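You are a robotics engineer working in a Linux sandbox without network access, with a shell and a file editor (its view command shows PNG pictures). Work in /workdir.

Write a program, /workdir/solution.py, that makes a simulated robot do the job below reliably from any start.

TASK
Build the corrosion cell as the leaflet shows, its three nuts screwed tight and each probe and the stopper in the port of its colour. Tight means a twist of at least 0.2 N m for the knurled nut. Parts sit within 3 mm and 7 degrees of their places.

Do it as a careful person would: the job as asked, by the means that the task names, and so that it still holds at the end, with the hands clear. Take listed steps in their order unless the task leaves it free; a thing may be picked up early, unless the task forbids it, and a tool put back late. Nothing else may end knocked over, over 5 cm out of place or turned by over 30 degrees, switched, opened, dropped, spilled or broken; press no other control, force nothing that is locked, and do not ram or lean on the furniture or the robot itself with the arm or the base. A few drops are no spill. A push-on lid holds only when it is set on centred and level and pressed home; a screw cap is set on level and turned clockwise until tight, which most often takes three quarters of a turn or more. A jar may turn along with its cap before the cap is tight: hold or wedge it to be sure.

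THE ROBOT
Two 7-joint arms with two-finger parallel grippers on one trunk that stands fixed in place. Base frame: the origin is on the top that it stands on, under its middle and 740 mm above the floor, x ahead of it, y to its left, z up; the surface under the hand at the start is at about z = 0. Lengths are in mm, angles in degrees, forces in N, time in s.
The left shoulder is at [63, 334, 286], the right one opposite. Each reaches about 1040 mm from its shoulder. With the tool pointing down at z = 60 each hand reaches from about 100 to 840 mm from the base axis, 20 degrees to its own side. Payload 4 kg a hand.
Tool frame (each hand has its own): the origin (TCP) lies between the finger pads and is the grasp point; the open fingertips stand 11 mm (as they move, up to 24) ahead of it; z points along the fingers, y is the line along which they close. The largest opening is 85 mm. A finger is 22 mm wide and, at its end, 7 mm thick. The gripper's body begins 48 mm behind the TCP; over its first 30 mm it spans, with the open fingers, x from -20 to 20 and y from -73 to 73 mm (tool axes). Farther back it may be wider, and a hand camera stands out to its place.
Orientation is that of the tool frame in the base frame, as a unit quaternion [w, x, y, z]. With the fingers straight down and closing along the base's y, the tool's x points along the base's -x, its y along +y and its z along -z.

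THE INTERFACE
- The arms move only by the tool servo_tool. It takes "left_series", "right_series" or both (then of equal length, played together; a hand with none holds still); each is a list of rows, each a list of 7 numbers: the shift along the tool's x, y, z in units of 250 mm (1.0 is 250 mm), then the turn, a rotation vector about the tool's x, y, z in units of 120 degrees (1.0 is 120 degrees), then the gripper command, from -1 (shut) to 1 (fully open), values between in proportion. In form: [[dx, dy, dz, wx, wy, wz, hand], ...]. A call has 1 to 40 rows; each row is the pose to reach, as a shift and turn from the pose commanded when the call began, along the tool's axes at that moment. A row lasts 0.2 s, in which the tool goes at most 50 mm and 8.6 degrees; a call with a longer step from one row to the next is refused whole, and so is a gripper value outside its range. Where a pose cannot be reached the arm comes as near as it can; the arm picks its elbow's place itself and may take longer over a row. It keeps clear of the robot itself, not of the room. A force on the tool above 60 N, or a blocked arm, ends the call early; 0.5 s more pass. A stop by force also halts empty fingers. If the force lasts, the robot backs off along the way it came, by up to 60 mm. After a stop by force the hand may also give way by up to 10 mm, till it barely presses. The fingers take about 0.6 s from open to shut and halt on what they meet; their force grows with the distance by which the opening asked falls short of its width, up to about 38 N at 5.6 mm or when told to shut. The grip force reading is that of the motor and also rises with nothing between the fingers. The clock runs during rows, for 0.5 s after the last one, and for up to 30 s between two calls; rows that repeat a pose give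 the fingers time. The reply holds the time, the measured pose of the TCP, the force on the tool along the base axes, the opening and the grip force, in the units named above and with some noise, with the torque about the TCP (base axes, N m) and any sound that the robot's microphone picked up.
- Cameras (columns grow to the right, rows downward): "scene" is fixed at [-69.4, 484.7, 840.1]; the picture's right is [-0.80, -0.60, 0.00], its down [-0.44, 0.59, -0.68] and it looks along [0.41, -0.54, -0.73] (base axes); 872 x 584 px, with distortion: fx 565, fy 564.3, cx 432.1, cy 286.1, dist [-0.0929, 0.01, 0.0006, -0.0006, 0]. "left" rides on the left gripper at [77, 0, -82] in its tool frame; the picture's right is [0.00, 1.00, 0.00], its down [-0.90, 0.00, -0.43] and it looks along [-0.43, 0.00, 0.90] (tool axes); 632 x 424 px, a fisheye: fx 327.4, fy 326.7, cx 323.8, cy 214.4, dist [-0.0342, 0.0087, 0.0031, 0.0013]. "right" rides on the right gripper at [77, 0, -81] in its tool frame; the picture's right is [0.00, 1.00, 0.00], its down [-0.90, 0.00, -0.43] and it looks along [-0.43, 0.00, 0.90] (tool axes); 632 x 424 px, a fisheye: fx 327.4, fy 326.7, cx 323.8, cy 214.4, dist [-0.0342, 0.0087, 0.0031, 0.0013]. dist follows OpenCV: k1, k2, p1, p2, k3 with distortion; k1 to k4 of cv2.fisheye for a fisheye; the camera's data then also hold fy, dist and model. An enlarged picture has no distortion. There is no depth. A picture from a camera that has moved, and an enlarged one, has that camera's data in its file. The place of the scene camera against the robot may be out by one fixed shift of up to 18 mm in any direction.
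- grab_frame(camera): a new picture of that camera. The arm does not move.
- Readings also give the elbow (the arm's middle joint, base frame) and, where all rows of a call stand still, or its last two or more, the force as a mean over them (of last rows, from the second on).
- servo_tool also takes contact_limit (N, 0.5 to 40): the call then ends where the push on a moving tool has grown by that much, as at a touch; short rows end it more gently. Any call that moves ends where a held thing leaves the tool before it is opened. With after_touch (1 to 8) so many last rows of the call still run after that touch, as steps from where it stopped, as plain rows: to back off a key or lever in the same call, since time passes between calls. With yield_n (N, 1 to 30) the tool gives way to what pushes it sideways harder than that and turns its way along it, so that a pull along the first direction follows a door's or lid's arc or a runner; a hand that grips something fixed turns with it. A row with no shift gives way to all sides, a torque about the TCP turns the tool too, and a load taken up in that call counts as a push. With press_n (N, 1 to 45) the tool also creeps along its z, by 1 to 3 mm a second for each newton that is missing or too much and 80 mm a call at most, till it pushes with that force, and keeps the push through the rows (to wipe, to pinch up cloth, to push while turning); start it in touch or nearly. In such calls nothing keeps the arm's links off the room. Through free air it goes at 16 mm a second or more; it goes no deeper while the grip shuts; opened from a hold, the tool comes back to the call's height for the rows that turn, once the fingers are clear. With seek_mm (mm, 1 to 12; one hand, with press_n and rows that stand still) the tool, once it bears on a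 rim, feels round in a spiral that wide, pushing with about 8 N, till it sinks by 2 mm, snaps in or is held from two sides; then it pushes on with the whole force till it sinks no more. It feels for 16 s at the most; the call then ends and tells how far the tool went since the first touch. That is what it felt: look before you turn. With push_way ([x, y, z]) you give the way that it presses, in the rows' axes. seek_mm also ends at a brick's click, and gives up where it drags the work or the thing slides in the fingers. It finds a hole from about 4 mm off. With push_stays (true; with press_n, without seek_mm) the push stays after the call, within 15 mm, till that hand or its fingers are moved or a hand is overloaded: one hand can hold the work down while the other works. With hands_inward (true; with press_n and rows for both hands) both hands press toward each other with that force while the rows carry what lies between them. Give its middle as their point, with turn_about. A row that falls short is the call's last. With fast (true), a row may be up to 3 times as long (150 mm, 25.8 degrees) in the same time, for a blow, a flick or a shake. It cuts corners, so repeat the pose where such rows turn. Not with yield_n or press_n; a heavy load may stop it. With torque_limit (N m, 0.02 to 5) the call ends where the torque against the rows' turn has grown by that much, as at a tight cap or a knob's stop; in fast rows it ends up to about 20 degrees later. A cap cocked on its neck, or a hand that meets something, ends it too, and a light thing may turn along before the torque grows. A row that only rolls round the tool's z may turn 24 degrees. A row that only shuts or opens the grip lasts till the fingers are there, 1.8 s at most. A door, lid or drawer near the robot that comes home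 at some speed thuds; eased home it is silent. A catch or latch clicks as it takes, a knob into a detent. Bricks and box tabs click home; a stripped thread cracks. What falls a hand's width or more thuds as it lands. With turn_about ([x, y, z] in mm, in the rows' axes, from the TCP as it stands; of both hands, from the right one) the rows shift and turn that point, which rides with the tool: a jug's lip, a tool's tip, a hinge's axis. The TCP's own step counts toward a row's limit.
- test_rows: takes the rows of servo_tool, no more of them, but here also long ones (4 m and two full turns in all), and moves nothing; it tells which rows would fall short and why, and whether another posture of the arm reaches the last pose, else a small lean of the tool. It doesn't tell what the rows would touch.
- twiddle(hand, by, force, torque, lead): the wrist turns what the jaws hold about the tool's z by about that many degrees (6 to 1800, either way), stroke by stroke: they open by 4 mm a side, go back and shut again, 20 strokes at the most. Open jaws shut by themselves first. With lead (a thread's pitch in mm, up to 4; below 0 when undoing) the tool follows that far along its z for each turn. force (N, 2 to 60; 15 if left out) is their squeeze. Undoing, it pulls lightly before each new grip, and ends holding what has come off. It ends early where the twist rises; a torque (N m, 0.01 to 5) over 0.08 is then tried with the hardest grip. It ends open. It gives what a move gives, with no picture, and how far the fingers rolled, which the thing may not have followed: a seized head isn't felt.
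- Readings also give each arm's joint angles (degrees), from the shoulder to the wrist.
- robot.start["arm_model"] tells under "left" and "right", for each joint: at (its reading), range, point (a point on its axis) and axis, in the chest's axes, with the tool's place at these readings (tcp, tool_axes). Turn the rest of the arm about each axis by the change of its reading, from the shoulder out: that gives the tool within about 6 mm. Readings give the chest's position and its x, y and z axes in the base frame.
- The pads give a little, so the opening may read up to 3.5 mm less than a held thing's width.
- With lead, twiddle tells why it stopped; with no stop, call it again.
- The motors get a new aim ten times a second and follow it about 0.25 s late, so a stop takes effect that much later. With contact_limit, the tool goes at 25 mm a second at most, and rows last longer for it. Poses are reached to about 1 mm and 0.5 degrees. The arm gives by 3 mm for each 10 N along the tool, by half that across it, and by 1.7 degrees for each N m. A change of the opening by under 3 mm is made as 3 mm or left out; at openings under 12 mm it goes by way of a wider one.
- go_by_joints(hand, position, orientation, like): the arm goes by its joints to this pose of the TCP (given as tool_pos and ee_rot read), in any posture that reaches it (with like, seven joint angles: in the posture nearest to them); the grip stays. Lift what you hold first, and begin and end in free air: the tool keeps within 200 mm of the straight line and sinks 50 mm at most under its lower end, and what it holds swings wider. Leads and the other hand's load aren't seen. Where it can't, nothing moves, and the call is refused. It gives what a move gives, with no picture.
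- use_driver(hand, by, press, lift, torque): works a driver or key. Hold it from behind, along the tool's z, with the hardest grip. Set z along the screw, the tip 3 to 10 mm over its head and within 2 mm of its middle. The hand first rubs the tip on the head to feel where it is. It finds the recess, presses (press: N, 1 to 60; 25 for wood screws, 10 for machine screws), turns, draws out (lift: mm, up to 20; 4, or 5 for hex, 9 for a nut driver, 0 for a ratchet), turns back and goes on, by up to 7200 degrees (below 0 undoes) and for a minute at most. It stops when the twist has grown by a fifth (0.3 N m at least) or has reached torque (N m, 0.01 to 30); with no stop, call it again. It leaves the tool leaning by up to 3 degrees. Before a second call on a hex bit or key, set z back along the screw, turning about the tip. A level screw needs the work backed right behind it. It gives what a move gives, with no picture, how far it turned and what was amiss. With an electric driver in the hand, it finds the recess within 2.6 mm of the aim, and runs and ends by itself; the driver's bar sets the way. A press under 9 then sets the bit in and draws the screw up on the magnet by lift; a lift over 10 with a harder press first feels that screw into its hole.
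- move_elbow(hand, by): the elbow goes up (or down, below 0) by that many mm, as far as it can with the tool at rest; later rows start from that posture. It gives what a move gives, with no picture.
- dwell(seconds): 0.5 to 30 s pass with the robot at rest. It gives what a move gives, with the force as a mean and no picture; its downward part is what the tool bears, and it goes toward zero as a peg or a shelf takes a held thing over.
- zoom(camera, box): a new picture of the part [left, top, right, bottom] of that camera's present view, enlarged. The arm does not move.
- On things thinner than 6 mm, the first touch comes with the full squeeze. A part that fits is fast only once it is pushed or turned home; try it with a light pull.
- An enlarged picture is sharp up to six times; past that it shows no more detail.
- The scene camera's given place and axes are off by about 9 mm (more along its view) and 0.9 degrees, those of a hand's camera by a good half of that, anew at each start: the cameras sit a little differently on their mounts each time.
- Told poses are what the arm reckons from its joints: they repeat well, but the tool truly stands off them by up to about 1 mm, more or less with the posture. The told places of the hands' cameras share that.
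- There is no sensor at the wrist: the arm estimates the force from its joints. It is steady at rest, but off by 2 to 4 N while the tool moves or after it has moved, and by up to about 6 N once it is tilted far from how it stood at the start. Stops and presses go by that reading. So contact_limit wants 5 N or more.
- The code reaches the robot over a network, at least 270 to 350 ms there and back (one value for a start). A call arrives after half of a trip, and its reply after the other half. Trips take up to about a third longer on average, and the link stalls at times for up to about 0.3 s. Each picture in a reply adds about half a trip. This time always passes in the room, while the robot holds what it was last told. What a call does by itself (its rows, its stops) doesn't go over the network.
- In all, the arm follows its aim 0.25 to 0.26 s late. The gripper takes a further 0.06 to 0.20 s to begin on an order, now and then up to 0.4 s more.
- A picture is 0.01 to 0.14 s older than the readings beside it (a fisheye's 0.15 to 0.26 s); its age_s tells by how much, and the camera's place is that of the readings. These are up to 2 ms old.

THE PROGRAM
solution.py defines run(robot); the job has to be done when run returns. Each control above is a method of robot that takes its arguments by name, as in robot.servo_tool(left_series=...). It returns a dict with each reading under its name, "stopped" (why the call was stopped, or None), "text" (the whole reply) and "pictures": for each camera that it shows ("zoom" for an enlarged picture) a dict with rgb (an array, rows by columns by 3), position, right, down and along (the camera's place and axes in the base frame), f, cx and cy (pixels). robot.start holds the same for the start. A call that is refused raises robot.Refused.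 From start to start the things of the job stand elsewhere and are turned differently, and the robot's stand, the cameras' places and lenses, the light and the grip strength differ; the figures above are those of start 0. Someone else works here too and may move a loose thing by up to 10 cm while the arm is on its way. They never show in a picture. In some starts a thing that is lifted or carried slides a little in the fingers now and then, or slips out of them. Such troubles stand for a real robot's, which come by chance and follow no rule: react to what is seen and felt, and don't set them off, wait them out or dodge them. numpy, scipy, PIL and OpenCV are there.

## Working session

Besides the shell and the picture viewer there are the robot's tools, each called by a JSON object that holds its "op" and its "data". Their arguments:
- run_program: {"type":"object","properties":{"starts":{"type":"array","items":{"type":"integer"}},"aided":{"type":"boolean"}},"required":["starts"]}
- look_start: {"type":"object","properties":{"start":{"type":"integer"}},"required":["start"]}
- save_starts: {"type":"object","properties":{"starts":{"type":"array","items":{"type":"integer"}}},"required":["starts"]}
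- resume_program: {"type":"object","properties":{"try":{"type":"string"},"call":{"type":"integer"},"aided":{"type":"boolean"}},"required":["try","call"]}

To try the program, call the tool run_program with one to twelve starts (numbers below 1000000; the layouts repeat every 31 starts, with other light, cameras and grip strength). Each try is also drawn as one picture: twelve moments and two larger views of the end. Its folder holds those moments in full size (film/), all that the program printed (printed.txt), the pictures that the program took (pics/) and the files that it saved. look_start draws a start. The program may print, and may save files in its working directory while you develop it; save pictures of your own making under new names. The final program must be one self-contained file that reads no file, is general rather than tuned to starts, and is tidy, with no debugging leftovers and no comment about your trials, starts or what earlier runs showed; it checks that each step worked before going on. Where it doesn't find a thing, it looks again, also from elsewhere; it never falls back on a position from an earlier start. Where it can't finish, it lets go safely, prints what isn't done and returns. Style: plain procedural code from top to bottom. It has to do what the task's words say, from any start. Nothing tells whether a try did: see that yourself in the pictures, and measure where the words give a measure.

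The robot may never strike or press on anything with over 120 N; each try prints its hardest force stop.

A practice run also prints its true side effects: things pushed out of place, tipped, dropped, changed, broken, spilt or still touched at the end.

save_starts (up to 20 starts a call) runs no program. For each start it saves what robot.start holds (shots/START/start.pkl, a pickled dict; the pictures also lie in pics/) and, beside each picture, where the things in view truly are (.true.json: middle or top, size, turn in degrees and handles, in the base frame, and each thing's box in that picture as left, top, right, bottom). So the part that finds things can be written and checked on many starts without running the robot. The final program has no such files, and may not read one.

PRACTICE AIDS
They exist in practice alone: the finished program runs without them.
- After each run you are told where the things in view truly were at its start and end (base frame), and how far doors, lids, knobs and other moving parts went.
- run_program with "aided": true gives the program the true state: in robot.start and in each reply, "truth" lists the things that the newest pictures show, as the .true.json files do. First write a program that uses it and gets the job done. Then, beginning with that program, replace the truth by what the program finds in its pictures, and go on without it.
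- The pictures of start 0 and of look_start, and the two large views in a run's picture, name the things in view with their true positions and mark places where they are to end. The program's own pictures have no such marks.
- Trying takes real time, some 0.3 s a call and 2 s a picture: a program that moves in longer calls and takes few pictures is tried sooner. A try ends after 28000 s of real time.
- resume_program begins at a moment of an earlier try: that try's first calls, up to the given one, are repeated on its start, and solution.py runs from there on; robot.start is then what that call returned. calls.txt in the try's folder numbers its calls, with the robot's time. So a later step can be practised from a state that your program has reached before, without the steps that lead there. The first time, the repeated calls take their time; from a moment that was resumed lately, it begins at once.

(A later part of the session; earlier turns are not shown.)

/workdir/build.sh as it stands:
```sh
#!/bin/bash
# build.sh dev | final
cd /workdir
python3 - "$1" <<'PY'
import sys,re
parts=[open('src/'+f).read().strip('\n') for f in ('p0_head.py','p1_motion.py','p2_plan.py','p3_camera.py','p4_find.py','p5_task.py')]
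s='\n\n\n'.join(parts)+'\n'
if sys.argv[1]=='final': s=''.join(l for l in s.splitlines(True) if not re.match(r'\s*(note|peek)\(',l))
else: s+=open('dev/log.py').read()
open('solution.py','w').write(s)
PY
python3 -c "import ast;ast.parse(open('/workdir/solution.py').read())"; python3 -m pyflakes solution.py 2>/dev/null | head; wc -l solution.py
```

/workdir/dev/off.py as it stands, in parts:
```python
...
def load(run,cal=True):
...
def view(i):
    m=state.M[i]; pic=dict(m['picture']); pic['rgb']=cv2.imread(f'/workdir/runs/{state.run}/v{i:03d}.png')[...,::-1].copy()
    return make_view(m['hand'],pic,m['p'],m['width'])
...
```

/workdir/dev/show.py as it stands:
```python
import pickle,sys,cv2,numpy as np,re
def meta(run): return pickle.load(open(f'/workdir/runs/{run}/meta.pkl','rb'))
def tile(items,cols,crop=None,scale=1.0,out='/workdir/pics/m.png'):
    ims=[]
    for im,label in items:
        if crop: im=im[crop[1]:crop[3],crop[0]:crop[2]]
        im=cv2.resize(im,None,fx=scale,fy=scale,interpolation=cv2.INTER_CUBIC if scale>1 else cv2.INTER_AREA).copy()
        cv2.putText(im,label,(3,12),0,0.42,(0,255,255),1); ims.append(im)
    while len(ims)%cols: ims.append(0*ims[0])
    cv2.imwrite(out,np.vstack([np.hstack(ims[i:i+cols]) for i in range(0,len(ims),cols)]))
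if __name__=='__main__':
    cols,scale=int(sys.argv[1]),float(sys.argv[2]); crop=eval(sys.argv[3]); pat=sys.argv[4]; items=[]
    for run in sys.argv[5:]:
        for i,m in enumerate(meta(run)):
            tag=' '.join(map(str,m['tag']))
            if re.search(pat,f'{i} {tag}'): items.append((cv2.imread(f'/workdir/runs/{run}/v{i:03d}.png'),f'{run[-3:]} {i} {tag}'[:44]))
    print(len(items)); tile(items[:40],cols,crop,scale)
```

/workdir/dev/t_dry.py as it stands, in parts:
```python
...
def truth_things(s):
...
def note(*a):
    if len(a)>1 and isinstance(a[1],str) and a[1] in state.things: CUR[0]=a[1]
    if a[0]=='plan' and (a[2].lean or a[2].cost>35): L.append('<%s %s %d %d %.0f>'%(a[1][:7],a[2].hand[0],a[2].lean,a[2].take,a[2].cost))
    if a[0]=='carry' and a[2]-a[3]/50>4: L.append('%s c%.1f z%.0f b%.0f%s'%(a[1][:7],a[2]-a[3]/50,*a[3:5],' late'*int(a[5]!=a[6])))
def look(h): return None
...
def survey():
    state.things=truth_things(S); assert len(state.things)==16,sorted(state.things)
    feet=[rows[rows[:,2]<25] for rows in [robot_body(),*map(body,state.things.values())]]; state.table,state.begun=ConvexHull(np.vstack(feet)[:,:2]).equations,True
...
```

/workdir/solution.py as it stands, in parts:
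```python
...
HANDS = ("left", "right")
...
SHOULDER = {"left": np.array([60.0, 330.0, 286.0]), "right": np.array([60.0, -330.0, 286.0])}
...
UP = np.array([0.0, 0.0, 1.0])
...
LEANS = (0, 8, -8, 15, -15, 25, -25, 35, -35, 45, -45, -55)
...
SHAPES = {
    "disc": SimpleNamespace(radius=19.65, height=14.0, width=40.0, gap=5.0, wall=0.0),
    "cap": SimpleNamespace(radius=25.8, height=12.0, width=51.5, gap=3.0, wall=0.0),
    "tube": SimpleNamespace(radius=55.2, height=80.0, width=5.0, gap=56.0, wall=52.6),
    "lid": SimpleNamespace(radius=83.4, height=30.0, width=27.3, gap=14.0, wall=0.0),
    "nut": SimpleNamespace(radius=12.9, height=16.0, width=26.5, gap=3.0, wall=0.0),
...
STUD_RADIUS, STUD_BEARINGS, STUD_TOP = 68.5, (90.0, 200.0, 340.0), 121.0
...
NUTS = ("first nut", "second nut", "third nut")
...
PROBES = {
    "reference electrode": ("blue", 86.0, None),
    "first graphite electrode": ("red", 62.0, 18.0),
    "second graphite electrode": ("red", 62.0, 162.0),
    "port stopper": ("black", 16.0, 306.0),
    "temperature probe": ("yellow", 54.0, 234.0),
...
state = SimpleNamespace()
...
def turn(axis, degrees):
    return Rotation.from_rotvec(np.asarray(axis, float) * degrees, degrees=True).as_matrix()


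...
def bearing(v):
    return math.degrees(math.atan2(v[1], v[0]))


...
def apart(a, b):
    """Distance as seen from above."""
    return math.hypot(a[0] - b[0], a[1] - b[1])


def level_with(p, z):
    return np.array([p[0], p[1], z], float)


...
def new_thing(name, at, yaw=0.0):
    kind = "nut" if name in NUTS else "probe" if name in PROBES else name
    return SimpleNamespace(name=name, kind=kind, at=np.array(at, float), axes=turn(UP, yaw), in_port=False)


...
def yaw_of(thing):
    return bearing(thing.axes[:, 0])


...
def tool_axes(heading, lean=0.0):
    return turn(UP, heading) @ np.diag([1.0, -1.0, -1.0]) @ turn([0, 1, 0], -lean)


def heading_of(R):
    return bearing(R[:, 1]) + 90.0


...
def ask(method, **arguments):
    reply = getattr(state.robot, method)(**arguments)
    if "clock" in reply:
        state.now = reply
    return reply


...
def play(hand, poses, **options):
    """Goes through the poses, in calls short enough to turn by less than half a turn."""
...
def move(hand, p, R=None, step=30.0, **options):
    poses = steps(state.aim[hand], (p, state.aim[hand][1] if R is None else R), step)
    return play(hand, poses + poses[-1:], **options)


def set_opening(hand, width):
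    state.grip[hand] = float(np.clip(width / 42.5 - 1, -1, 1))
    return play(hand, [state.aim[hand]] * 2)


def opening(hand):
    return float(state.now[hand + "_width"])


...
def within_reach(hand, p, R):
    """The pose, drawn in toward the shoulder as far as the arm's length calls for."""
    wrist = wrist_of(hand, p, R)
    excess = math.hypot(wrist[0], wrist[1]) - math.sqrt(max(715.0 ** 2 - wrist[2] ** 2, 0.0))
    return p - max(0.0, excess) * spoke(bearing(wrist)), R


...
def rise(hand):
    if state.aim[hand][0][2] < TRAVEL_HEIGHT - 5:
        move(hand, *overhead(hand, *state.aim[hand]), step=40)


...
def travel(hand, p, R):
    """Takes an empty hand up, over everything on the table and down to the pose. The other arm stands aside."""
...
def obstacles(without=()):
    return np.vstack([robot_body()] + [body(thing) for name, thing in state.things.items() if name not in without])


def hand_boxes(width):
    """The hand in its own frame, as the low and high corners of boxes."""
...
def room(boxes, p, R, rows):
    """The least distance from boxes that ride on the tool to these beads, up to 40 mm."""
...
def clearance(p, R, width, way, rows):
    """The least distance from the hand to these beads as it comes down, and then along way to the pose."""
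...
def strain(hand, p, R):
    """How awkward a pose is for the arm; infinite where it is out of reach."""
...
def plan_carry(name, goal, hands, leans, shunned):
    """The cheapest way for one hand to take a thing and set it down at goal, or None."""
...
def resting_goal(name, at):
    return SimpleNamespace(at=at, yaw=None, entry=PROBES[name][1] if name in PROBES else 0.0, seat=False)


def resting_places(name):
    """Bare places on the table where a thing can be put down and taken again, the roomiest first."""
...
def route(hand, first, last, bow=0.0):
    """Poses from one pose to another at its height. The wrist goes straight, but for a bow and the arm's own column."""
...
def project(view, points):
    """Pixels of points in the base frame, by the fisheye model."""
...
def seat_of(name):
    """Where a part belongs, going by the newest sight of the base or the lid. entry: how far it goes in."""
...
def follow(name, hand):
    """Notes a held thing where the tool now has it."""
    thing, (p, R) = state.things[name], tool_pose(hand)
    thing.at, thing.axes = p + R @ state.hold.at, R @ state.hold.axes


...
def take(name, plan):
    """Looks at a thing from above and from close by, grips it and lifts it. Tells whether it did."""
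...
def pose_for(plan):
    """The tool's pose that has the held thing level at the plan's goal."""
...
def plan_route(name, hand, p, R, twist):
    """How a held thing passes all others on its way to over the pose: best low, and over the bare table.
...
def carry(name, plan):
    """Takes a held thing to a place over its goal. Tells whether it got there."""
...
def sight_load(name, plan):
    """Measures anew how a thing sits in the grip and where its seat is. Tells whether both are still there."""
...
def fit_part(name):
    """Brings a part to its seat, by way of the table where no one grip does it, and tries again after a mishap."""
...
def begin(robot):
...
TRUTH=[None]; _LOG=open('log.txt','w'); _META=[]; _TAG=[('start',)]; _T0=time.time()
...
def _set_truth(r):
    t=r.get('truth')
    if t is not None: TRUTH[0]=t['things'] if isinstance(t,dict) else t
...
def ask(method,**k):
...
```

```bash
cd /workdir; python3 - <<'E'
import pickle
M=pickle.load(open('runs/014_start6/meta.pkl','rb'))
print([t for t in M[57]['truth'] if 'cell tube' in t['name']])
M=pickle.load(open('runs/014_start7/meta.pkl','rb'))
print([t for t in M[85]['truth'] if 'nut' in t['name']][:2])
print([t for t in M[5]['truth'] if 'graphite' in t['name']][:1])
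E
python3 - <<'E'
import sys; sys.path.insert(0,'/workdir/dev')
from show import *
items=[]
for run,ids in (('014_start6',(56,57,58)),('014_start7',(85,86,92,96,97,98))):
    for i in ids: items.append((cv2.imread(f'/workdir/runs/{run}/v{i:03d}.png'),f'{run} {i}'))
tile(items,3,None,0.9)
E
```

```text
[{'name': 'cell tube', 'centre': [168.0, 232.0, 55.0], 'size': [109.0, 109.0, 80.0], 'yaw': -92.0, 'tilt': 90, 'foot_top_z': [-20.0, 130.0]}]
[{'name': 'knurled nut', 'centre': [478.0, -57.0, 8.0], 'size': [26.0, 26.0, 16.0], 'yaw': 81.0, 'tilt': 180, 'foot_top_z': [0.0, 16.0]}, {'name': 'knurled nut', 'centre': [409.0, 166.0, 112.0], 'size': [26.0, 26.0, 16.0], 'yaw': 90.0, 'tilt': 0, 'foot_top_z': [104.0, 120.0]}]
[{'name': 'graphite electrode', 'centre': [316.0, -64.0, 84.0], 'size': [17.0, 17.0, 91.0], 'yaw': -166.0, 'tilt': 0, 'foot_top_z': [38.0, 129.0]}]
```

View /workdir/pics/m.png

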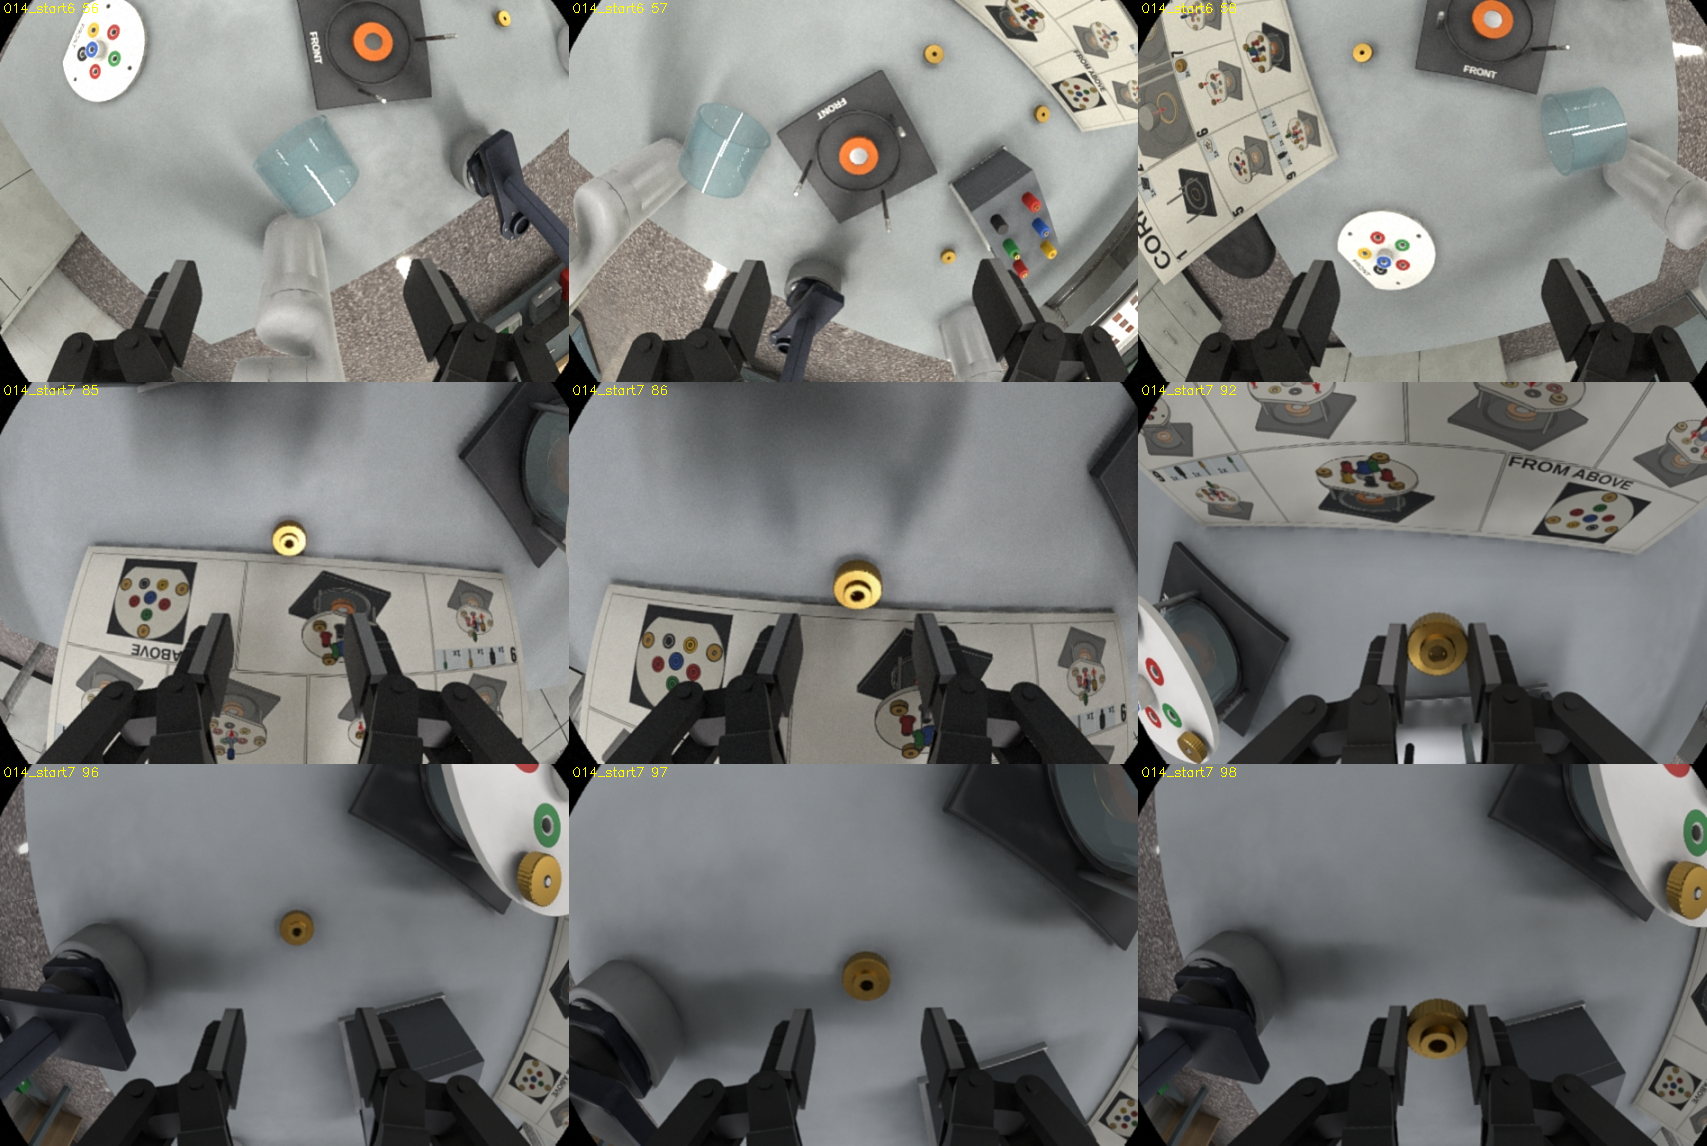

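```bash
cd /workdir
cat > dev/drop.py <<'E'

def _true(name,near):
    th=state.things.get(name) or new_thing(name,near); key={'probe':name.replace('first ','').replace('second ','')}.get(th.kind,th.kind)
    c=[t for t in TRUTH[0] if t['name'].endswith(key) and (th.kind=='probe' or t['name']!='gas tube')]
    others=[o.at for n,o in state.things.items() if n!=name and o.kind==th.kind and (th.kind!='probe' or PROBES[n][0]==PROBES[name][0])]
    c=[t for t in c if all(apart(t['centre'],o)>6 for o in others)]
    return min(c,key=lambda t:apart(t['centre'],near)) if c else None
def _zoom(hand,view,at,radius):
    uv=project(view,np.array([at],float))[0]; half=max(50,1.5*radius*327/np.linalg.norm(view.eye-at))
    l,t=np.clip(uv[0]-half*1.49,0,632-2.98*half),np.clip(uv[1]-half,0,424-2*half)
    if half>150: return
    pic=ask('zoom',camera=hand,box=[int(l),int(t),int(l+2.98*half),int(t+2*half)])['pictures']['zoom']
    i=len(_META)-1; cv2.imwrite('z%03d.png'%i,pic['rgb'][...,::-1]); _META[i]['zoom']={k:v for k,v in pic.items() if k!='rgb'}; pickle.dump(_META,open('meta.pkl','wb'))
def _drop(name,rng,mode):
    thing=state.things[name]
    if thing.kind=='nut': state.studs[name]=STUD_BEARINGS[NUTS.index(name)]
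    places=resting_places(name); goal=resting_goal(name,places[rng.integers(min(4,len(places)))])
    if mode=='route': goal=seat_of(name)
    for _ in range(3):
        plan=plan_carry(name,goal,HANDS,LEANS[:7],())
        if not plan: return
        if take(name,plan): break
    else: return
    hand=plan.hand; sight_load(name,plan)
    if mode=='route':
        (p0,R0),(p,R)=state.aim[hand],pose_for(plan); p=p+max(goal.entry+50,110-goal.at[2])*UP
        z,bow,early=plan_route(name,hand,p,R,0.0); start=within_reach(hand,level_with(p0,z),R0)[0]
        move(hand,start,step=25); poses=route(hand,state.aim[hand],(level_with(p,z),R),bow); k=max(1,int(len(poses)*rng.uniform(0.15,1.05)))
        play(hand,poses[:k])
    else:
        carry(name,plan); p,R=state.aim[hand]
        if mode=='tilt':
            move(hand,p+25*UP,R); lean={'tube':-62,'lid':-20}.get(thing.kind,-75)
            move(hand,p+25*UP,tool_axes(heading_of(R),lean))
    if opening(hand)>2: set_opening(hand,85)
    ask('dwell',seconds=2); follow(name,hand); lost=state.things.pop(name); note('dropped',name,mode,lost.at)
    rise(hand); set_opening(hand,85); t=None; rows=obstacles()
    for z,twist,x,y in [(330,0,-60,0),(330,70,-30,90),(330,-70,-30,-90)]:
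        R=tool_axes(bearing(lost.at-SHOULDER[hand])+twist); p,R=within_reach(hand,level_with(lost.at+R@[x,y,0],z),R)
        if room(hand_boxes(85),p,R,rows)>15 and travel(hand,p,R): note('far',name); look(hand); t=t or _true(name,lost.at)
    print(name,mode,lost.at.round(),'->',t and (t['centre'],t['tilt']))
    if not t: return
    at=np.array(t['centre']); hand=min(HANDS,key=lambda h:abs(apart(at,SHOULDER[h])-400))
    if t['tilt']>2 or at[2]>60 or rng.random()<0.4:
        for twist in (0,110,-110):
            R=tool_axes(bearing(at-SHOULDER[hand])+twist)
            for z in (at[2]+(190 if thing.kind in('lid','tube') else 150),at[2]+220,330):
                p,R=within_reach(hand,level_with(at+R@[20,0,0],z),R)
                if strain(hand,p,R)<200 and clearance(p,R,85,UP,rows)>15 and travel(hand,p,R):
                    note('near',name); v=look(hand); _zoom(hand,v,at,{'probe':50}.get(thing.kind,SHAPES[thing.kind].radius)); break
    if t['tilt']<2 and thing.kind!='probe':
        lost.at=level_with(at,t['foot_top_z'][0]); lost.axes=turn(UP,t['yaw']); state.things[name]=lost
        if thing.kind=='lid': lost.at=lost.at-8.5*lost.axes[:,1]
        return True
    if thing.kind in('lid','tube'): lost.at=level_with(at,30); state.things[name]=lost
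def run(robot):
    _set_truth(robot.start); begin(robot)
    try:
        survey(); rng=np.random.default_rng(int(state.things['base'].at[0]*10))
        if yaw_of(state.things['base'])>0:
            for name in ('disc','cap','tube','lid'): fit_part(name)
            for name in NUTS: _drop(name,rng,'route') and _drop(name,rng,'route')
            for name in PROBES: _drop(name,rng,'route')
        else:
            for name in ('disc','cap',*NUTS): _drop(name,rng,'route' if name in('disc','cap') else 'tilt') and _drop(name,rng,'tilt') and _drop(name,rng,'tilt')
            _drop('tube',rng,'route') and _drop('tube',rng,'tilt')
            _drop('lid',rng,'route')
    except Exception:
        traceback.print_exc(file=_LOG); _LOG.flush(); print('CRASH')
    note('end')
E
./build.sh dev; cat dev/drop.py >> solution.py; python3 - <<'E'
__name__='x'
exec(open('/workdir/dev/t_dry.py').read())
print([(s,round(yaw_of(truth_things(s)['base']))) for s in range(20)])
E
```

```text
1563 solution.py
[(0, 25), (1, -23), (2, -90), (3, -72), (4, 94), (5, -89), (6, 154), (7, 155), (8, -85), (9, 177), (10, 176), (11, -66), (12, -88), (13, 75), (14, 7), (15, 15), (16, -88), (17, -99), (18, 137), (19, 24)]
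```

{"op": "run_program", "data": {"starts": [9,13,18,19,8,11,16], "aided": true}}

```text
start 9: the program ran to its end; ended at 505 s after 228 calls; force stops 0; side effects: none; picture: runs/015_start9/film.png
truly, at the start (base frame, mm): cell base middle [283.0, -1.0, 61.0], turned 177.0 degrees; polished sample disc middle [233.0, 148.0, 7.0], turned -86.0 degrees; masking cap middle [131.0, 138.0, 6.0], turned -67.0 degrees; cell tube middle [331.0, 264.0, 40.0], turned -22.0 degrees; cell lid middle [524.0, 249.0, 15.0], turned 91.0 degrees; graphite electrode middle [387.0, -218.0, 84.0], turned 176.0 degrees; graphite electrode middle [329.0, -315.0, 84.0], turned 176.0 degrees; gas tube middle [332.0, -265.0, 82.0], turned 176.0 degrees; temperature probe middle [381.0, -318.0, 88.0], turned 176.0 degrees; port stopper middle [335.0, -215.0, 105.0], turned 176.0 degrees; reference electrode middle [384.0, -268.0, 72.0], turned 176.0 degrees; knurled nut middle [405.0, 146.0, 8.0], turned -27.0 degrees; knurled nut middle [426.0, -98.0, 8.0], turned 134.0 degrees; knurled nut middle [249.0, -317.0, 8.0], turned 72.0 degrees; electrode holder middle [358.0, -267.0, 50.0], turned -94.0 degrees; leaflet middle [564.0, -104.0, 133.0], turned -88.0 degrees
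truly, at the end (base frame, mm): cell base middle [283.0, -1.0, 61.0], turned 177.0 degrees; cell tube middle [284.0, -1.0, 54.0], turned -80.0 degrees; cell lid middle [283.0, -10.0, 109.0], turned 177.0 degrees; graphite electrode middle [387.0, -218.0, 84.0], turned 176.0 degrees; graphite electrode middle [329.0, -315.0, 84.0], turned 176.0 degrees; gas tube middle [332.0, -265.0, 82.0], turned 176.0 degrees; temperature probe middle [381.0, -318.0, 88.0], turned 176.0 degrees; port stopper middle [335.0, -215.0, 105.0], turned 176.0 degrees; reference electrode middle [384.0, -268.0, 72.0], turned 176.0 degrees; knurled nut middle [405.0, 146.0, 8.0], turned -27.0 degrees; knurled nut middle [426.0, -98.0, 8.0], turned 134.0 degrees; knurled nut middle [276.0, -170.0, 14.0], turned 8.0 degrees; electrode holder middle [358.0, -267.0, 50.0], turned -94.0 degrees; leaflet middle [564.0, -104.0, 133.0], turned -88.0 degrees
first nut route [278. -90. 170.] -> ([276.0, -170.0, 14.0], 90)
CRASH

start 13: the program ran to its end; ended at 587 s after 265 calls; force stops 2, the hardest at 70 N; side effects: none; picture: runs/015_start13/film.png
truly, at the start (base frame, mm): cell base middle [376.0, 10.0, 61.0], turned 75.0 degrees; polished sample disc middle [264.0, 240.0, 7.0], turned 172.0 degrees; masking cap middle [200.0, 117.0, 6.0], turned 88.0 degrees; cell tube middle [248.0, 343.0, 40.0], turned -99.0 degrees; cell lid middle [466.0, 302.0, 15.0], turned 118.0 degrees; graphite electrode middle [421.0, -161.0, 84.0], turned 169.0 degrees; graphite electrode middle [351.0, -249.0, 84.0], turned 169.0 degrees; gas tube middle [361.0, -200.0, 82.0], turned 169.0 degrees; temperature probe middle [402.0, -259.0, 88.0], turned 169.0 degrees; port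 stopper middle [370.0, -151.0, 105.0], turned 169.0 degrees; reference electrode middle [412.0, -210.0, 72.0], turned 169.0 degrees; knurled nut middle [226.0, 27.0, 8.0], turned 10.0 degrees; knurled nut middle [89.0, -218.0, 8.0], turned -157.0 degrees; knurled nut middle [370.0, -380.0, 8.0], turned -13.0 degrees; electrode holder middle [386.0, -205.0, 50.0], turned -101.0 degrees; leaflet middle [602.0, -98.0, 133.0], turned -90.0 degrees
truly, at the end (base frame, mm): cell base middle [376.0, 10.0, 61.0], turned 75.0 degrees; masking cap middle [376.0, 10.0, 25.0], turned 128.0 degrees; cell tube middle [376.0, 11.0, 54.0], turned -29.0 degrees; cell lid middle [368.0, 13.0, 109.0], turned 75.0 degrees; graphite electrode middle [421.0, -161.0, 84.0], turned 169.0 degrees; graphite electrode middle [351.0, -249.0, 84.0], turned 169.0 degrees; gas tube middle [361.0, -200.0, 82.0], turned 169.0 degrees; temperature probe middle [402.0, -259.0, 88.0], turned 169.0 degrees; port stopper middle [370.0, -151.0, 105.0], turned 169.0 degrees; reference electrode middle [412.0, -210.0, 72.0], turned 169.0 degrees; knurled nut middle [128.0, -690.0, -231.0], turned 7.0 degrees; knurled nut middle [89.0, -218.0, 8.0], turned -157.0 degrees; knurled nut middle [370.0, -380.0, 8.0], turned -13.0 degrees; steel coupon middle [249.0, -714.0, 116.0], turned -89.0 degrees; steel coupon middle [249.0, -800.0, 116.0], turned -87.0 degrees; steel coupon middle [308.0, -715.0, 116.0], turned -89.0 degrees
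first nut route [256.  28. 171.] -> ([255.0, 29.0, 8.0], 0)
first nut route [300.  25. 171.] -> ([128.0, -689.0, -231.0], 180)
CRASH

start 18: the program ran to its end; ended at 982 s after 480 calls; force stops 0; side effects: none; picture: runs/015_start18/film.png
truly, at the start (base frame, mm): cell base middle [338.0, -136.0, 61.0], turned 137.0 degrees; polished sample disc middle [115.0, -37.0, 7.0], turned 118.0 degrees; masking cap middle [-55.0, -71.0, 6.0], turned -42.0 degrees; cell tube middle [61.0, -143.0, 40.0], turned 113.0 degrees; cell lid middle [194.0, 108.0, 15.0], turned 79.0 degrees; graphite electrode middle [472.0, -254.0, 84.0], turned -144.0 degrees; graphite electrode middle [488.0, -365.0, 84.0], turned -144.0 degrees; gas tube middle [459.0, -325.0, 82.0], turned -144.0 degrees; temperature probe middle [530.0, -335.0, 88.0], turned -144.0 degrees; port stopper middle [430.0, -284.0, 105.0], turned -144.0 degrees; reference electrode middle [501.0, -295.0, 72.0], turned -144.0 degrees; knurled nut middle [426.0, -451.0, 8.0], turned -132.0 degrees; knurled nut middle [242.0, -264.0, 8.0], turned -40.0 degrees; knurled nut middle [517.0, -203.0, 8.0], turned -51.0 degrees; leaflet middle [586.0, -40.0, 133.0], turned -47.0 degrees; electrode holder middle [480.0, -310.0, 50.0], turned -54.0 degrees
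truly, at the end (base frame, mm): cell base middle [338.0, -136.0, 61.0], turned 137.0 degrees; masking cap middle [338.0, -137.0, 25.0], turned 57.0 degrees; cell tube middle [339.0, -137.0, 54.0], turned 131.0 degrees; cell lid middle [332.0, -143.0, 109.0], turned 137.0 degrees; graphite electrode middle [282.0, -361.0, 7.0], turned 133.0 degrees; graphite electrode middle [440.0, -227.0, 7.0], turned -50.0 degrees; gas tube middle [459.0, -325.0, 82.0], turned -144.0 degrees; temperature probe middle [530.0, -335.0, 88.0], turned -144.0 degrees; port stopper middle [430.0, -284.0, 105.0], turned -144.0 degrees; reference electrode middle [357.0, -193.0, 110.0], turned 70.0 degrees; knurled nut middle [351.0, -338.0, 8.0], turned -137.0 degrees; knurled nut middle [286.0, -134.0, 112.0], turned -36.0 degrees; knurled nut middle [448.0, -191.0, 8.0], turned -84.0 degrees; electrode holder middle [480.0, -310.0, 50.0], turned -54.0 degrees; leaflet middle [586.0, -40.0, 133.0], turned -47.0 degrees
first nut route [ 493. -152.  171.] -> ([492.0, -151.0, 8.0], 0)
first nut route [ 452. -158.  171.] -> None
second nut route [ 351. -338.  170.] -> None
third nut route [ 286. -134.  171.] -> None
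reference electrode route [ 372. -169.  261.] -> None
first graphite electrode route [ 359. -163.  216.] -> None
second graphite electrode route [ 301. -234.  215.] -> ([282.0, -361.0, 7.0], 86)
CRASH

start 19: the program ran to its end; ended at 601 s after 285 calls; force stops 0; side effects: ec nut2 on the floor; picture: runs/015_start19/film.png
truly, at the start (base frame, mm): cell base middle [208.0, -33.0, 61.0], turned 24.0 degrees; polished sample disc middle [380.0, 171.0, 7.0], turned -21.0 degrees; masking cap middle [281.0, 355.0, 6.0], turned -34.0 degrees; cell tube middle [205.0, 163.0, 40.0], turned -14.0 degrees; cell lid middle [544.0, 205.0, 15.0], turned 87.0 degrees; graphite electrode middle [444.0, -142.0, 84.0], turned 177.0 degrees; graphite electrode middle [387.0, -239.0, 84.0], turned 177.0 degrees; gas tube middle [390.0, -189.0, 82.0], turned 177.0 degrees; temperature probe middle [439.0, -242.0, 88.0], turned 177.0 degrees; port stopper middle [392.0, -139.0, 105.0], turned 177.0 degrees; reference electrode middle [442.0, -192.0, 72.0], turned 177.0 degrees; knurled nut middle [375.0, 106.0, 8.0], turned -26.0 degrees; knurled nut middle [430.0, 10.0, 8.0], turned 140.0 degrees; knurled nut middle [327.0, -416.0, 8.0], turned -48.0 degrees; electrode holder middle [416.0, -191.0, 50.0], turned -93.0 degrees; leaflet middle [593.0, -148.0, 133.0], turned -92.0 degrees
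truly, at the end (base frame, mm): cell base middle [208.0, -33.0, 61.0], turned 24.0 degrees; polished sample disc middle [208.0, -33.0, 21.0], turned -31.0 degrees; masking cap middle [208.0, -33.0, 25.0], turned -63.0 degrees; cell tube middle [207.0, -33.0, 54.0], turned -53.0 degrees; cell lid middle [204.0, -25.0, 109.0], turned 24.0 degrees; graphite electrode middle [444.0, -142.0, 84.0], turned 177.0 degrees; graphite electrode middle [387.0, -239.0, 84.0], turned 177.0 degrees; gas tube middle [390.0, -189.0, 82.0], turned 177.0 degrees; temperature probe middle [439.0, -242.0, 88.0], turned 177.0 degrees; port stopper middle [392.0, -139.0, 105.0], turned 177.0 degrees; reference electrode middle [442.0, -192.0, 72.0], turned 177.0 degrees; knurled nut middle [271.0, 19.0, 112.0], turned -17.0 degrees; knurled nut middle [430.0, 10.0, 8.0], turned 140.0 degrees; electrode holder middle [416.0, -191.0, 50.0], turned -93.0 degrees; leaflet middle [594.0, -148.0, 133.0], turned -92.0 degrees
first nut route [200. -33. 171.] -> ([291.0, 1784.0, -726.0], 90)
second nut route [271.  18. 171.] -> ([271.0, 19.0, 112.0], 0)
CRASH

start 8: the program ran to its end; ended at 369 s after 145 calls; force stops 0; side effects: none; picture: runs/015_start8/film.png
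truly, at the start (base frame, mm): cell base middle [298.0, -13.0, 61.0], turned -85.0 degrees; polished sample disc middle [199.0, 343.0, 7.0], turned -21.0 degrees; masking cap middle [366.0, 256.0, 6.0], turned 76.0 degrees; cell tube middle [209.0, 208.0, 40.0], turned -41.0 degrees; cell lid middle [499.0, 289.0, 15.0], turned 99.0 degrees; graphite electrode middle [392.0, -164.0, 84.0], turned 176.0 degrees; graphite electrode middle [334.0, -260.0, 84.0], turned 176.0 degrees; gas tube middle [337.0, -210.0, 82.0], turned 176.0 degrees; temperature probe middle [385.0, -263.0, 88.0], turned 176.0 degrees; port stopper middle [340.0, -160.0, 105.0], turned 176.0 degrees; reference electrode middle [389.0, -213.0, 72.0], turned 176.0 degrees; knurled nut middle [154.0, -18.0, 8.0], turned 23.0 degrees; knurled nut middle [426.0, -77.0, 8.0], turned 91.0 degrees; knurled nut middle [314.0, -373.0, 8.0], turned -13.0 degrees; electrode holder middle [363.0, -212.0, 50.0], turned -94.0 degrees; leaflet middle [567.0, -136.0, 133.0], turned -93.0 degrees
truly, at the end (base frame, mm): cell base middle [298.0, -13.0, 61.0], turned -85.0 degrees; polished sample disc middle [285.0, 13.0, 24.0], turned -66.0 degrees; masking cap middle [366.0, 256.0, 6.0], turned 76.0 degrees; cell tube middle [209.0, 208.0, 40.0], turned -41.0 degrees; cell lid middle [499.0, 289.0, 15.0], turned 99.0 degrees; graphite electrode middle [392.0, -164.0, 84.0], turned 176.0 degrees; graphite electrode middle [334.0, -260.0, 84.0], turned 176.0 degrees; temperature probe middle [385.0, -263.0, 88.0], turned 176.0 degrees; port stopper middle [340.0, -160.0, 105.0], turned 176.0 degrees; reference electrode middle [389.0, -213.0, 72.0], turned 176.0 degrees; knurled nut middle [154.0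, -18.0, 8.0], turned 23.0 degrees; knurled nut middle [426.0, -77.0, 8.0], turned 91.0 degrees; knurled nut middle [314.0, -373.0, 8.0], turned -13.0 degrees; electrode holder middle [363.0, -212.0, 50.0], turned -94.0 degrees; leaflet middle [567.0, -136.0, 133.0], turned -93.0 degrees
disc route [279.  39. 306.] -> ([285.0, 13.0, 24.0], 10)
CRASH

start 11: the program ran to its end; ended at 580 s after 241 calls; force stops 0; side effects: ec nut0 was dropped, not set down; ec nut2 was dropped, not set down; ec nut1 was dropped, not set down; ec lid was dropped, not set down; ec tube was dropped, not set down; picture: runs/015_start11/film.png
truly, at the start (base frame, mm): cell base middle [235.0, 211.0, 61.0], turned -66.0 degrees; polished sample disc middle [276.0, 564.0, 7.0], turned -126.0 degrees; masking cap middle [320.0, 381.0, 6.0], turned -164.0 degrees; cell tube middle [137.0, 534.0, 40.0], turned -91.0 degrees; cell lid middle [487.0, 392.0, 15.0], turned -76.0 degrees; graphite electrode middle [318.0, 22.0, 84.0], turned 158.0 degrees; graphite electrode middle [232.0, -51.0, 84.0], turned 158.0 degrees; gas tube middle [251.0, -5.0, 82.0], turned 158.0 degrees; temperature probe middle [281.0, -70.0, 88.0], turned 158.0 degrees; port stopper middle [270.0, 42.0, 105.0], turned 158.0 degrees; reference electrode middle [299.0, -24.0, 72.0], turned 158.0 degrees; knurled nut middle [371.0, -158.0, 8.0], turned -123.0 degrees; knurled nut middle [205.0, -171.0, 8.0], turned -27.0 degrees; knurled nut middle [99.0, -127.0, 8.0], turned -120.0 degrees; electrode holder middle [275.0, -14.0, 50.0], turned -112.0 degrees; leaflet middle [596.0, -20.0, 133.0], turned -86.0 degrees
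truly, at the end (base frame, mm): 
first nut tilt [ 279. -245.  155.] -> None
second nut tilt [ 402. -215.  138.] -> None
third nut tilt [ 403. -243.  156.] -> None
tube route [229. 380. 155.] -> None
lid route [423. 348. 171.] -> None

start 16: the program ran to its end; ended at 388 s after 158 calls; force stops 0; side effects: none; picture: runs/015_start16/film.png
truly, at the start (base frame, mm): cell base middle [299.0, 10.0, 61.0], turned -88.0 degrees; polished sample disc middle [109.0, 104.0, 7.0], turned 85.0 degrees; masking cap middle [205.0, 435.0, 6.0], turned -82.0 degrees; cell tube middle [232.0, 262.0, 40.0], turned -166.0 degrees; cell lid middle [454.0, 276.0, 15.0], turned -126.0 degrees; graphite electrode middle [374.0, -140.0, 84.0], turned 177.0 degrees; graphite electrode middle [317.0, -237.0, 84.0], turned 177.0 degrees; gas tube middle [319.0, -187.0, 82.0], turned 177.0 degrees; temperature probe middle [369.0, -240.0, 88.0], turned 177.0 degrees; port stopper middle [322.0, -137.0, 105.0], turned 177.0 degrees; reference electrode middle [371.0, -190.0, 72.0], turned 177.0 degrees; knurled nut middle [387.0, -347.0, 8.0], turned 19.0 degrees; knurled nut middle [251.0, -328.0, 8.0], turned -80.0 degrees; knurled nut middle [459.0, -14.0, 8.0], turned -171.0 degrees; leaflet middle [604.0, -74.0, 133.0], turned -88.0 degrees; electrode holder middle [345.0, -189.0, 50.0], turned -93.0 degrees
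truly, at the end (base frame, mm): cell base middle [299.0, 10.0, 61.0], turned -88.0 degrees; polished sample disc middle [227.0, -247.0, 7.0], turned -121.0 degrees; masking cap middle [205.0, 435.0, 6.0], turned -82.0 degrees; cell tube middle [232.0, 262.0, 40.0], turned -166.0 degrees; cell lid middle [454.0, 276.0, 15.0], turned -126.0 degrees; graphite electrode middle [374.0, -140.0, 84.0], turned 177.0 degrees; graphite electrode middle [317.0, -237.0, 84.0], turned 177.0 degrees; gas tube middle [319.0, -187.0, 82.0], turned 177.0 degrees; temperature probe middle [369.0, -240.0, 88.0], turned 177.0 degrees; port stopper middle [322.0, -137.0, 105.0], turned 177.0 degrees; reference electrode middle [371.0, -190.0, 72.0], turned 177.0 degrees; knurled nut middle [387.0, -347.0, 8.0], turned 19.0 degrees; knurled nut middle [251.0, -328.0, 8.0], turned -80.0 degrees; knurled nut middle [459.0, -14.0, 8.0], turned -171.0 degrees; electrode holder middle [345.0, -189.0, 50.0], turned -93.0 degrees; steel coupon middle [309.0, -715.0, 116.0], turned -89.0 degrees
disc route [229.  67. 141.] -> ([224.0, 68.0, 21.0], 0)
disc tilt [ 155. -169.  144.] -> ([227.0, -247.0, 7.0], 180)
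CRASH
```

```bash
cd /workdir; for r in runs/015_*; do echo $r; tail -4 $r/log.txt | cut -c1-200 | head -3; done; grep -n "REFUSED\|stopped" runs/015_start13/log.txt | cut -c1-330 | tail -5;  grep "REFUSED" runs/015_start11/log.txt | head -3 | cut -c1-400; awk '/plan disc|take disc/{f=1} f{print}' runs/015_start11/log.txt | cut -c1-200 | head; grep -n "^##" runs/015_start11/log.txt | tail -32 | cut -c1-120
```

```text
runs/015_start11
   239 go_by l [494.5, 410.2, 330.1] F [-0.2, -1.2, -0.7] Tz 0.05 w 84.8 0.1 j [-12, 18, -2, 80, 1, 81, 77]  
## 578 673 far lid
   view 56
runs/015_start13
    print('  ',_N[0],method[:5],h[0],r[h+'_tool_pos'],'F',r[h+'_wrist_force'],'Tz',r[h+'_torque'][2],'w',r[h+'_width'],r[h+'_grasp_force'],'j',[round(v) for v in r[h+'_joint angles']],{a:b for a,b in 
                                     ~^^^^^^^^^^^^^^^
KeyError: 'right_tool_pos'
runs/015_start16
    print('  ',_N[0],method[:5],h[0],r[h+'_tool_pos'],'F',r[h+'_wrist_force'],'Tz',r[h+'_torque'][2],'w',r[h+'_width'],r[h+'_grasp_force'],'j',[round(v) for v in r[h+'_joint angles']],{a:b for a,b in 
                                     ~^^^^^^^^^^^^^^^
KeyError: 'left_tool_pos'
runs/015_start18
    print('  ',_N[0],method[:5],h[0],r[h+'_tool_pos'],'F',r[h+'_wrist_force'],'Tz',r[h+'_torque'][2],'w',r[h+'_width'],r[h+'_grasp_force'],'j',[round(v) for v in r[h+'_joint angles']],{a:b for a,b in 
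                                     ~^^^^^^^^^^^^^^^
KeyError: 'right_tool_pos'
runs/015_start19
    print('  ',_N[0],method[:5],h[0],r[h+'_tool_pos'],'F',r[h+'_wrist_force'],'Tz',r[h+'_torque'][2],'w',r[h+'_width'],r[h+'_grasp_force'],'j',[round(v) for v in r[h+'_joint angles']],{a:b for a,b in 
                                     ~^^^^^^^^^^^^^^^
KeyError: 'right_tool_pos'
runs/015_start8
    print('  ',_N[0],method[:5],h[0],r[h+'_tool_pos'],'F',r[h+'_wrist_force'],'Tz',r[h+'_torque'][2],'w',r[h+'_width'],r[h+'_grasp_force'],'j',[round(v) for v in r[h+'_joint angles']],{a:b for a,b in 
                                     ~^^^^^^^^^^^^^^^
KeyError: 'right_tool_pos'
runs/015_start9
    print('  ',_N[0],method[:5],h[0],r[h+'_tool_pos'],'F',r[h+'_wrist_force'],'Tz',r[h+'_torque'][2],'w',r[h+'_width'],r[h+'_grasp_force'],'j',[round(v) for v in r[h+'_joint angles']],{a:b for a,b in 
                                     ~^^^^^^^^^^^^^^^
KeyError: 'right_tool_pos'
139:   98 servo r [377.0, 11.1, 41.6] F [0.5, 0.9, 1.3] Tz -0.08 w 39.6 29.2 j [50, 41, 4, 102, -5, 37, 68] {'contact_limit': 8} ["stopped in row 8 (right hand): the force on the tool changed by as much as was asked; the commanded pose now lies on the row's line, as far along as the tool got"]
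186:   127 servo r [376.6, 10.6, 42.9] F [-0.6, -0.3, 3.8] Tz -0.13 w 51.4 28.8 j [50, 41, 5, 102, -5, 37, 68] {'contact_limit': 8} ["stopped in row 10 (right hand): the force on the tool changed by as much as was asked; the commanded pose now lies on the row's line, as far along as the tool got"]
233:   156 servo r [425.4, -6.4, 94.0] F [-0.9, -0.4, 1.6] Tz -0.11 w 5.9 28.1 j [45, 38, 6, 95, -5, 47, 33] {'contact_limit': 8} ["stopped in row 11 (right hand): the force on the tool changed by as much as was asked; the commanded pose now lies on the row's line, as far along as the tool got"]
367:   257 servo r [132.0, -711.6, 154.3] F [1.2, -0.2, 2.2] Tz -0.1 w 84.7 0.4 j [-76, 21, 0, 112, 5, 46, -7]  ['stops so far: 1, the hardest at 64 N', 'stopped in row 7 (right hand): the force on the tool passed its limit at 64 N (the readings are from after the stop); the commanded pose is now the measured one']
370:   260 servo r [132.1, -712.2, 154.4] F [1.2, 0.2, -0.2] Tz -0.14 w 84.7 0.0 j [-72, 21, 6, 112, 3, 46, -5]  ['stops so far: 2, the hardest at 70 N', 'stopped in row 7 (right hand): the force on the tool passed its limit at 70 N (the readings are from after the stop); the commanded pose is now the measured one']
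212:## 416 523 fit tube [137.16, 534.55, 0.0] [0.73, 0.02, 0.0] 0.00 0.00 0.53
214:## 421 526 take tube 0
216:## 422 529 fit tube [135.31, 526.54, 0.0] [-1.85, -8.01, 0.0] 0.00 0.00 0.06
218:## 425 530 find_again tube
222:## 434 537 cal left 330 0
225:## 441 545 cal left 330 70
228:## 452 554 cal left 330 -70
230:## 454 556 still there tube [139.37, 538.36, 0.0] 0.07
231:## 454 557 candidate tube [95.97, 482.04, 0.0] 0.00 0.78 0.49
235:## 463 564 take tube 45
237:## 465 567 fit tube [96.24, 481.8, 0.0] [0.27, -0.24, 0.0] 0.00 0.00 0.50
239:## 470 569 take tube 0
241:## 471 572 fit tube [96.28, 481.94, 0.0] [0.04, 0.14, 0.0] 0.00 0.00 0.46
244:## 476 575 gripped tube
247:## 480 583 fit tube [114.04, 504.05, 105.54] [-0.09, 0.01, -0.76] 0.00 0.00 0.38
248:## 480 583 carry tube 20.41 238.16 140 0.00 0.00
252:## 491 596 dropped tube route [228.9, 380.22, 155.45]
256:## 499 602 far tube
259:## 506 609 far tube
262:## 517 617 far tube
267:## 528 627 take lid 45
269:## 530 629 fit lid [479.8, 389.63, -0.12] [2.12, -0.36, -0.12] -75.69 0.00 0.99
271:## 535 632 take lid 0
273:## 537 634 fit lid [479.83, 389.85, -0.17] [0.04, 0.22, -0.05] -75.65 0.00 0.98
276:## 542 640 gripped lid
279:## 546 647 fit lid [479.91, 389.79, 109.47] [0.01, 0.03, -0.16] -75.72 0.16 0.91
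280:## 546 647 carry lid 4.19 209.63 0 0.00 0.00
284:## 555 655 dropped lid route [422.72, 348.21, 170.97]
288:## 560 659 far lid
291:## 567 664 far lid
294:## 578 673 far lid
296:## 579 676 end
```

```bash
cd /workdir; python3 - <<'E'
import pickle
for r in ('015_start11','015_start18'):
    M=pickle.load(open(f'runs/{r}/meta.pkl','rb'))
    print([(i,m['tag'][0][:4],len(m['truth'])) for i,m in enumerate(M)][20:])
E
python3 dev/show.py 5 0.58 None "far|near" 015_start11 015_start18
```

```text
[(20, 'cal', 16), (21, 'cal', 16), (22, 'take', 16), (23, 'take', 16), (24, 'grip', 16), (25, 'far', 0), (26, 'far', 0), (27, 'far', 0), (28, 'take', 0), (29, 'take', 0), (30, 'grip', 0), (31, 'far', 0), (32, 'far', 0), (33, 'far', 0), (34, 'take', 0), (35, 'take', 0), (36, 'grip', 0), (37, 'far', 0), (38, 'far', 0), (39, 'far', 0), (40, 'take', 0), (41, 'take', 0), (42, 'cal', 0), (43, 'cal', 0), (44, 'cal', 0), (45, 'take', 0), (46, 'take', 0), (47, 'grip', 0), (48, 'far', 0), (49, 'far', 0), (50, 'far', 0), (51, 'take', 0), (52, 'take', 0), (53, 'grip', 0), (54, 'far', 0), (55, 'far', 0), (56, 'far', 0)]
[(20, 'cal', 16), (21, 'cal', 16), (22, 'cal', 16), (23, 'cal', 16), (24, 'take', 16), (25, 'take', 15), (26, 'lift', 16), (27, 'over', 16), (28, 'ente', 16), (29, 'afte', 16), (30, 'take', 16), (31, 'take', 16), (32, 'lift', 16), (33, 'over', 16), (34, 'ente', 16), (35, 'afte', 16), (36, 'take', 14), (37, 'take', 14), (38, 'lift', 14), (39, 'over', 16), (40, 'ente', 16), (41, 'afte', 16), (42, 'take', 16), (43, 'take', 16), (44, 'lift', 16), (45, 'over', 16), (46, 'ente', 16), (47, 'afte', 16), (48, 'take', 15), (49, 'take', 15), (50, 'lift', 15), (51, 'over', 16), (52, 'ente', 16), (53, 'afte', 16), (54, 'stud', 16), (55, 'take', 15), (56, 'take', 15), (57, 'lift', 15), (58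, 'over', 16), (59, 'ente', 16), (60, 'afte', 16), (61, 'take', 16), (62, 'take', 16), (63, 'cal', 16), (64, 'cal', 16), (65, 'cal', 16), (66, 'take', 16), (67, 'take', 16), (68, 'grip', 16), (69, 'far', 16), (70, 'far', 16), (71, 'far', 16), (72, 'take', 16), (73, 'take', 16), (74, 'grip', 0), (75, 'far', 0), (76, 'far', 0), (77, 'far', 0), (78, 'take', 0), (79, 'take', 0), (80, 'grip', 0), (81, 'far', 0), (82, 'far', 0), (83, 'far', 0), (84, 'take', 0), (85, 'take', 0), (86, 'grip', 0), (87, 'far', 0), (88, 'far', 0), (89, 'far', 0), (90, 'take', 0), (91, 'take', 0), (92, 'grip', 0), (93, 'far', 0), (94, 'far', 0), (95, 'far', 0), (96, 'take', 0), (97, 'take', 0), (98, 'grip', 0), (99, 'far', 0), (100, 'far', 0), (101, 'far', 0), (102, 'take', 0), (103, 'take', 0), (104, 'grip', 0), (105, 'far', 15), (106, 'far', 16), (107, 'far', 16), (108, 'near', 16)]
37
```

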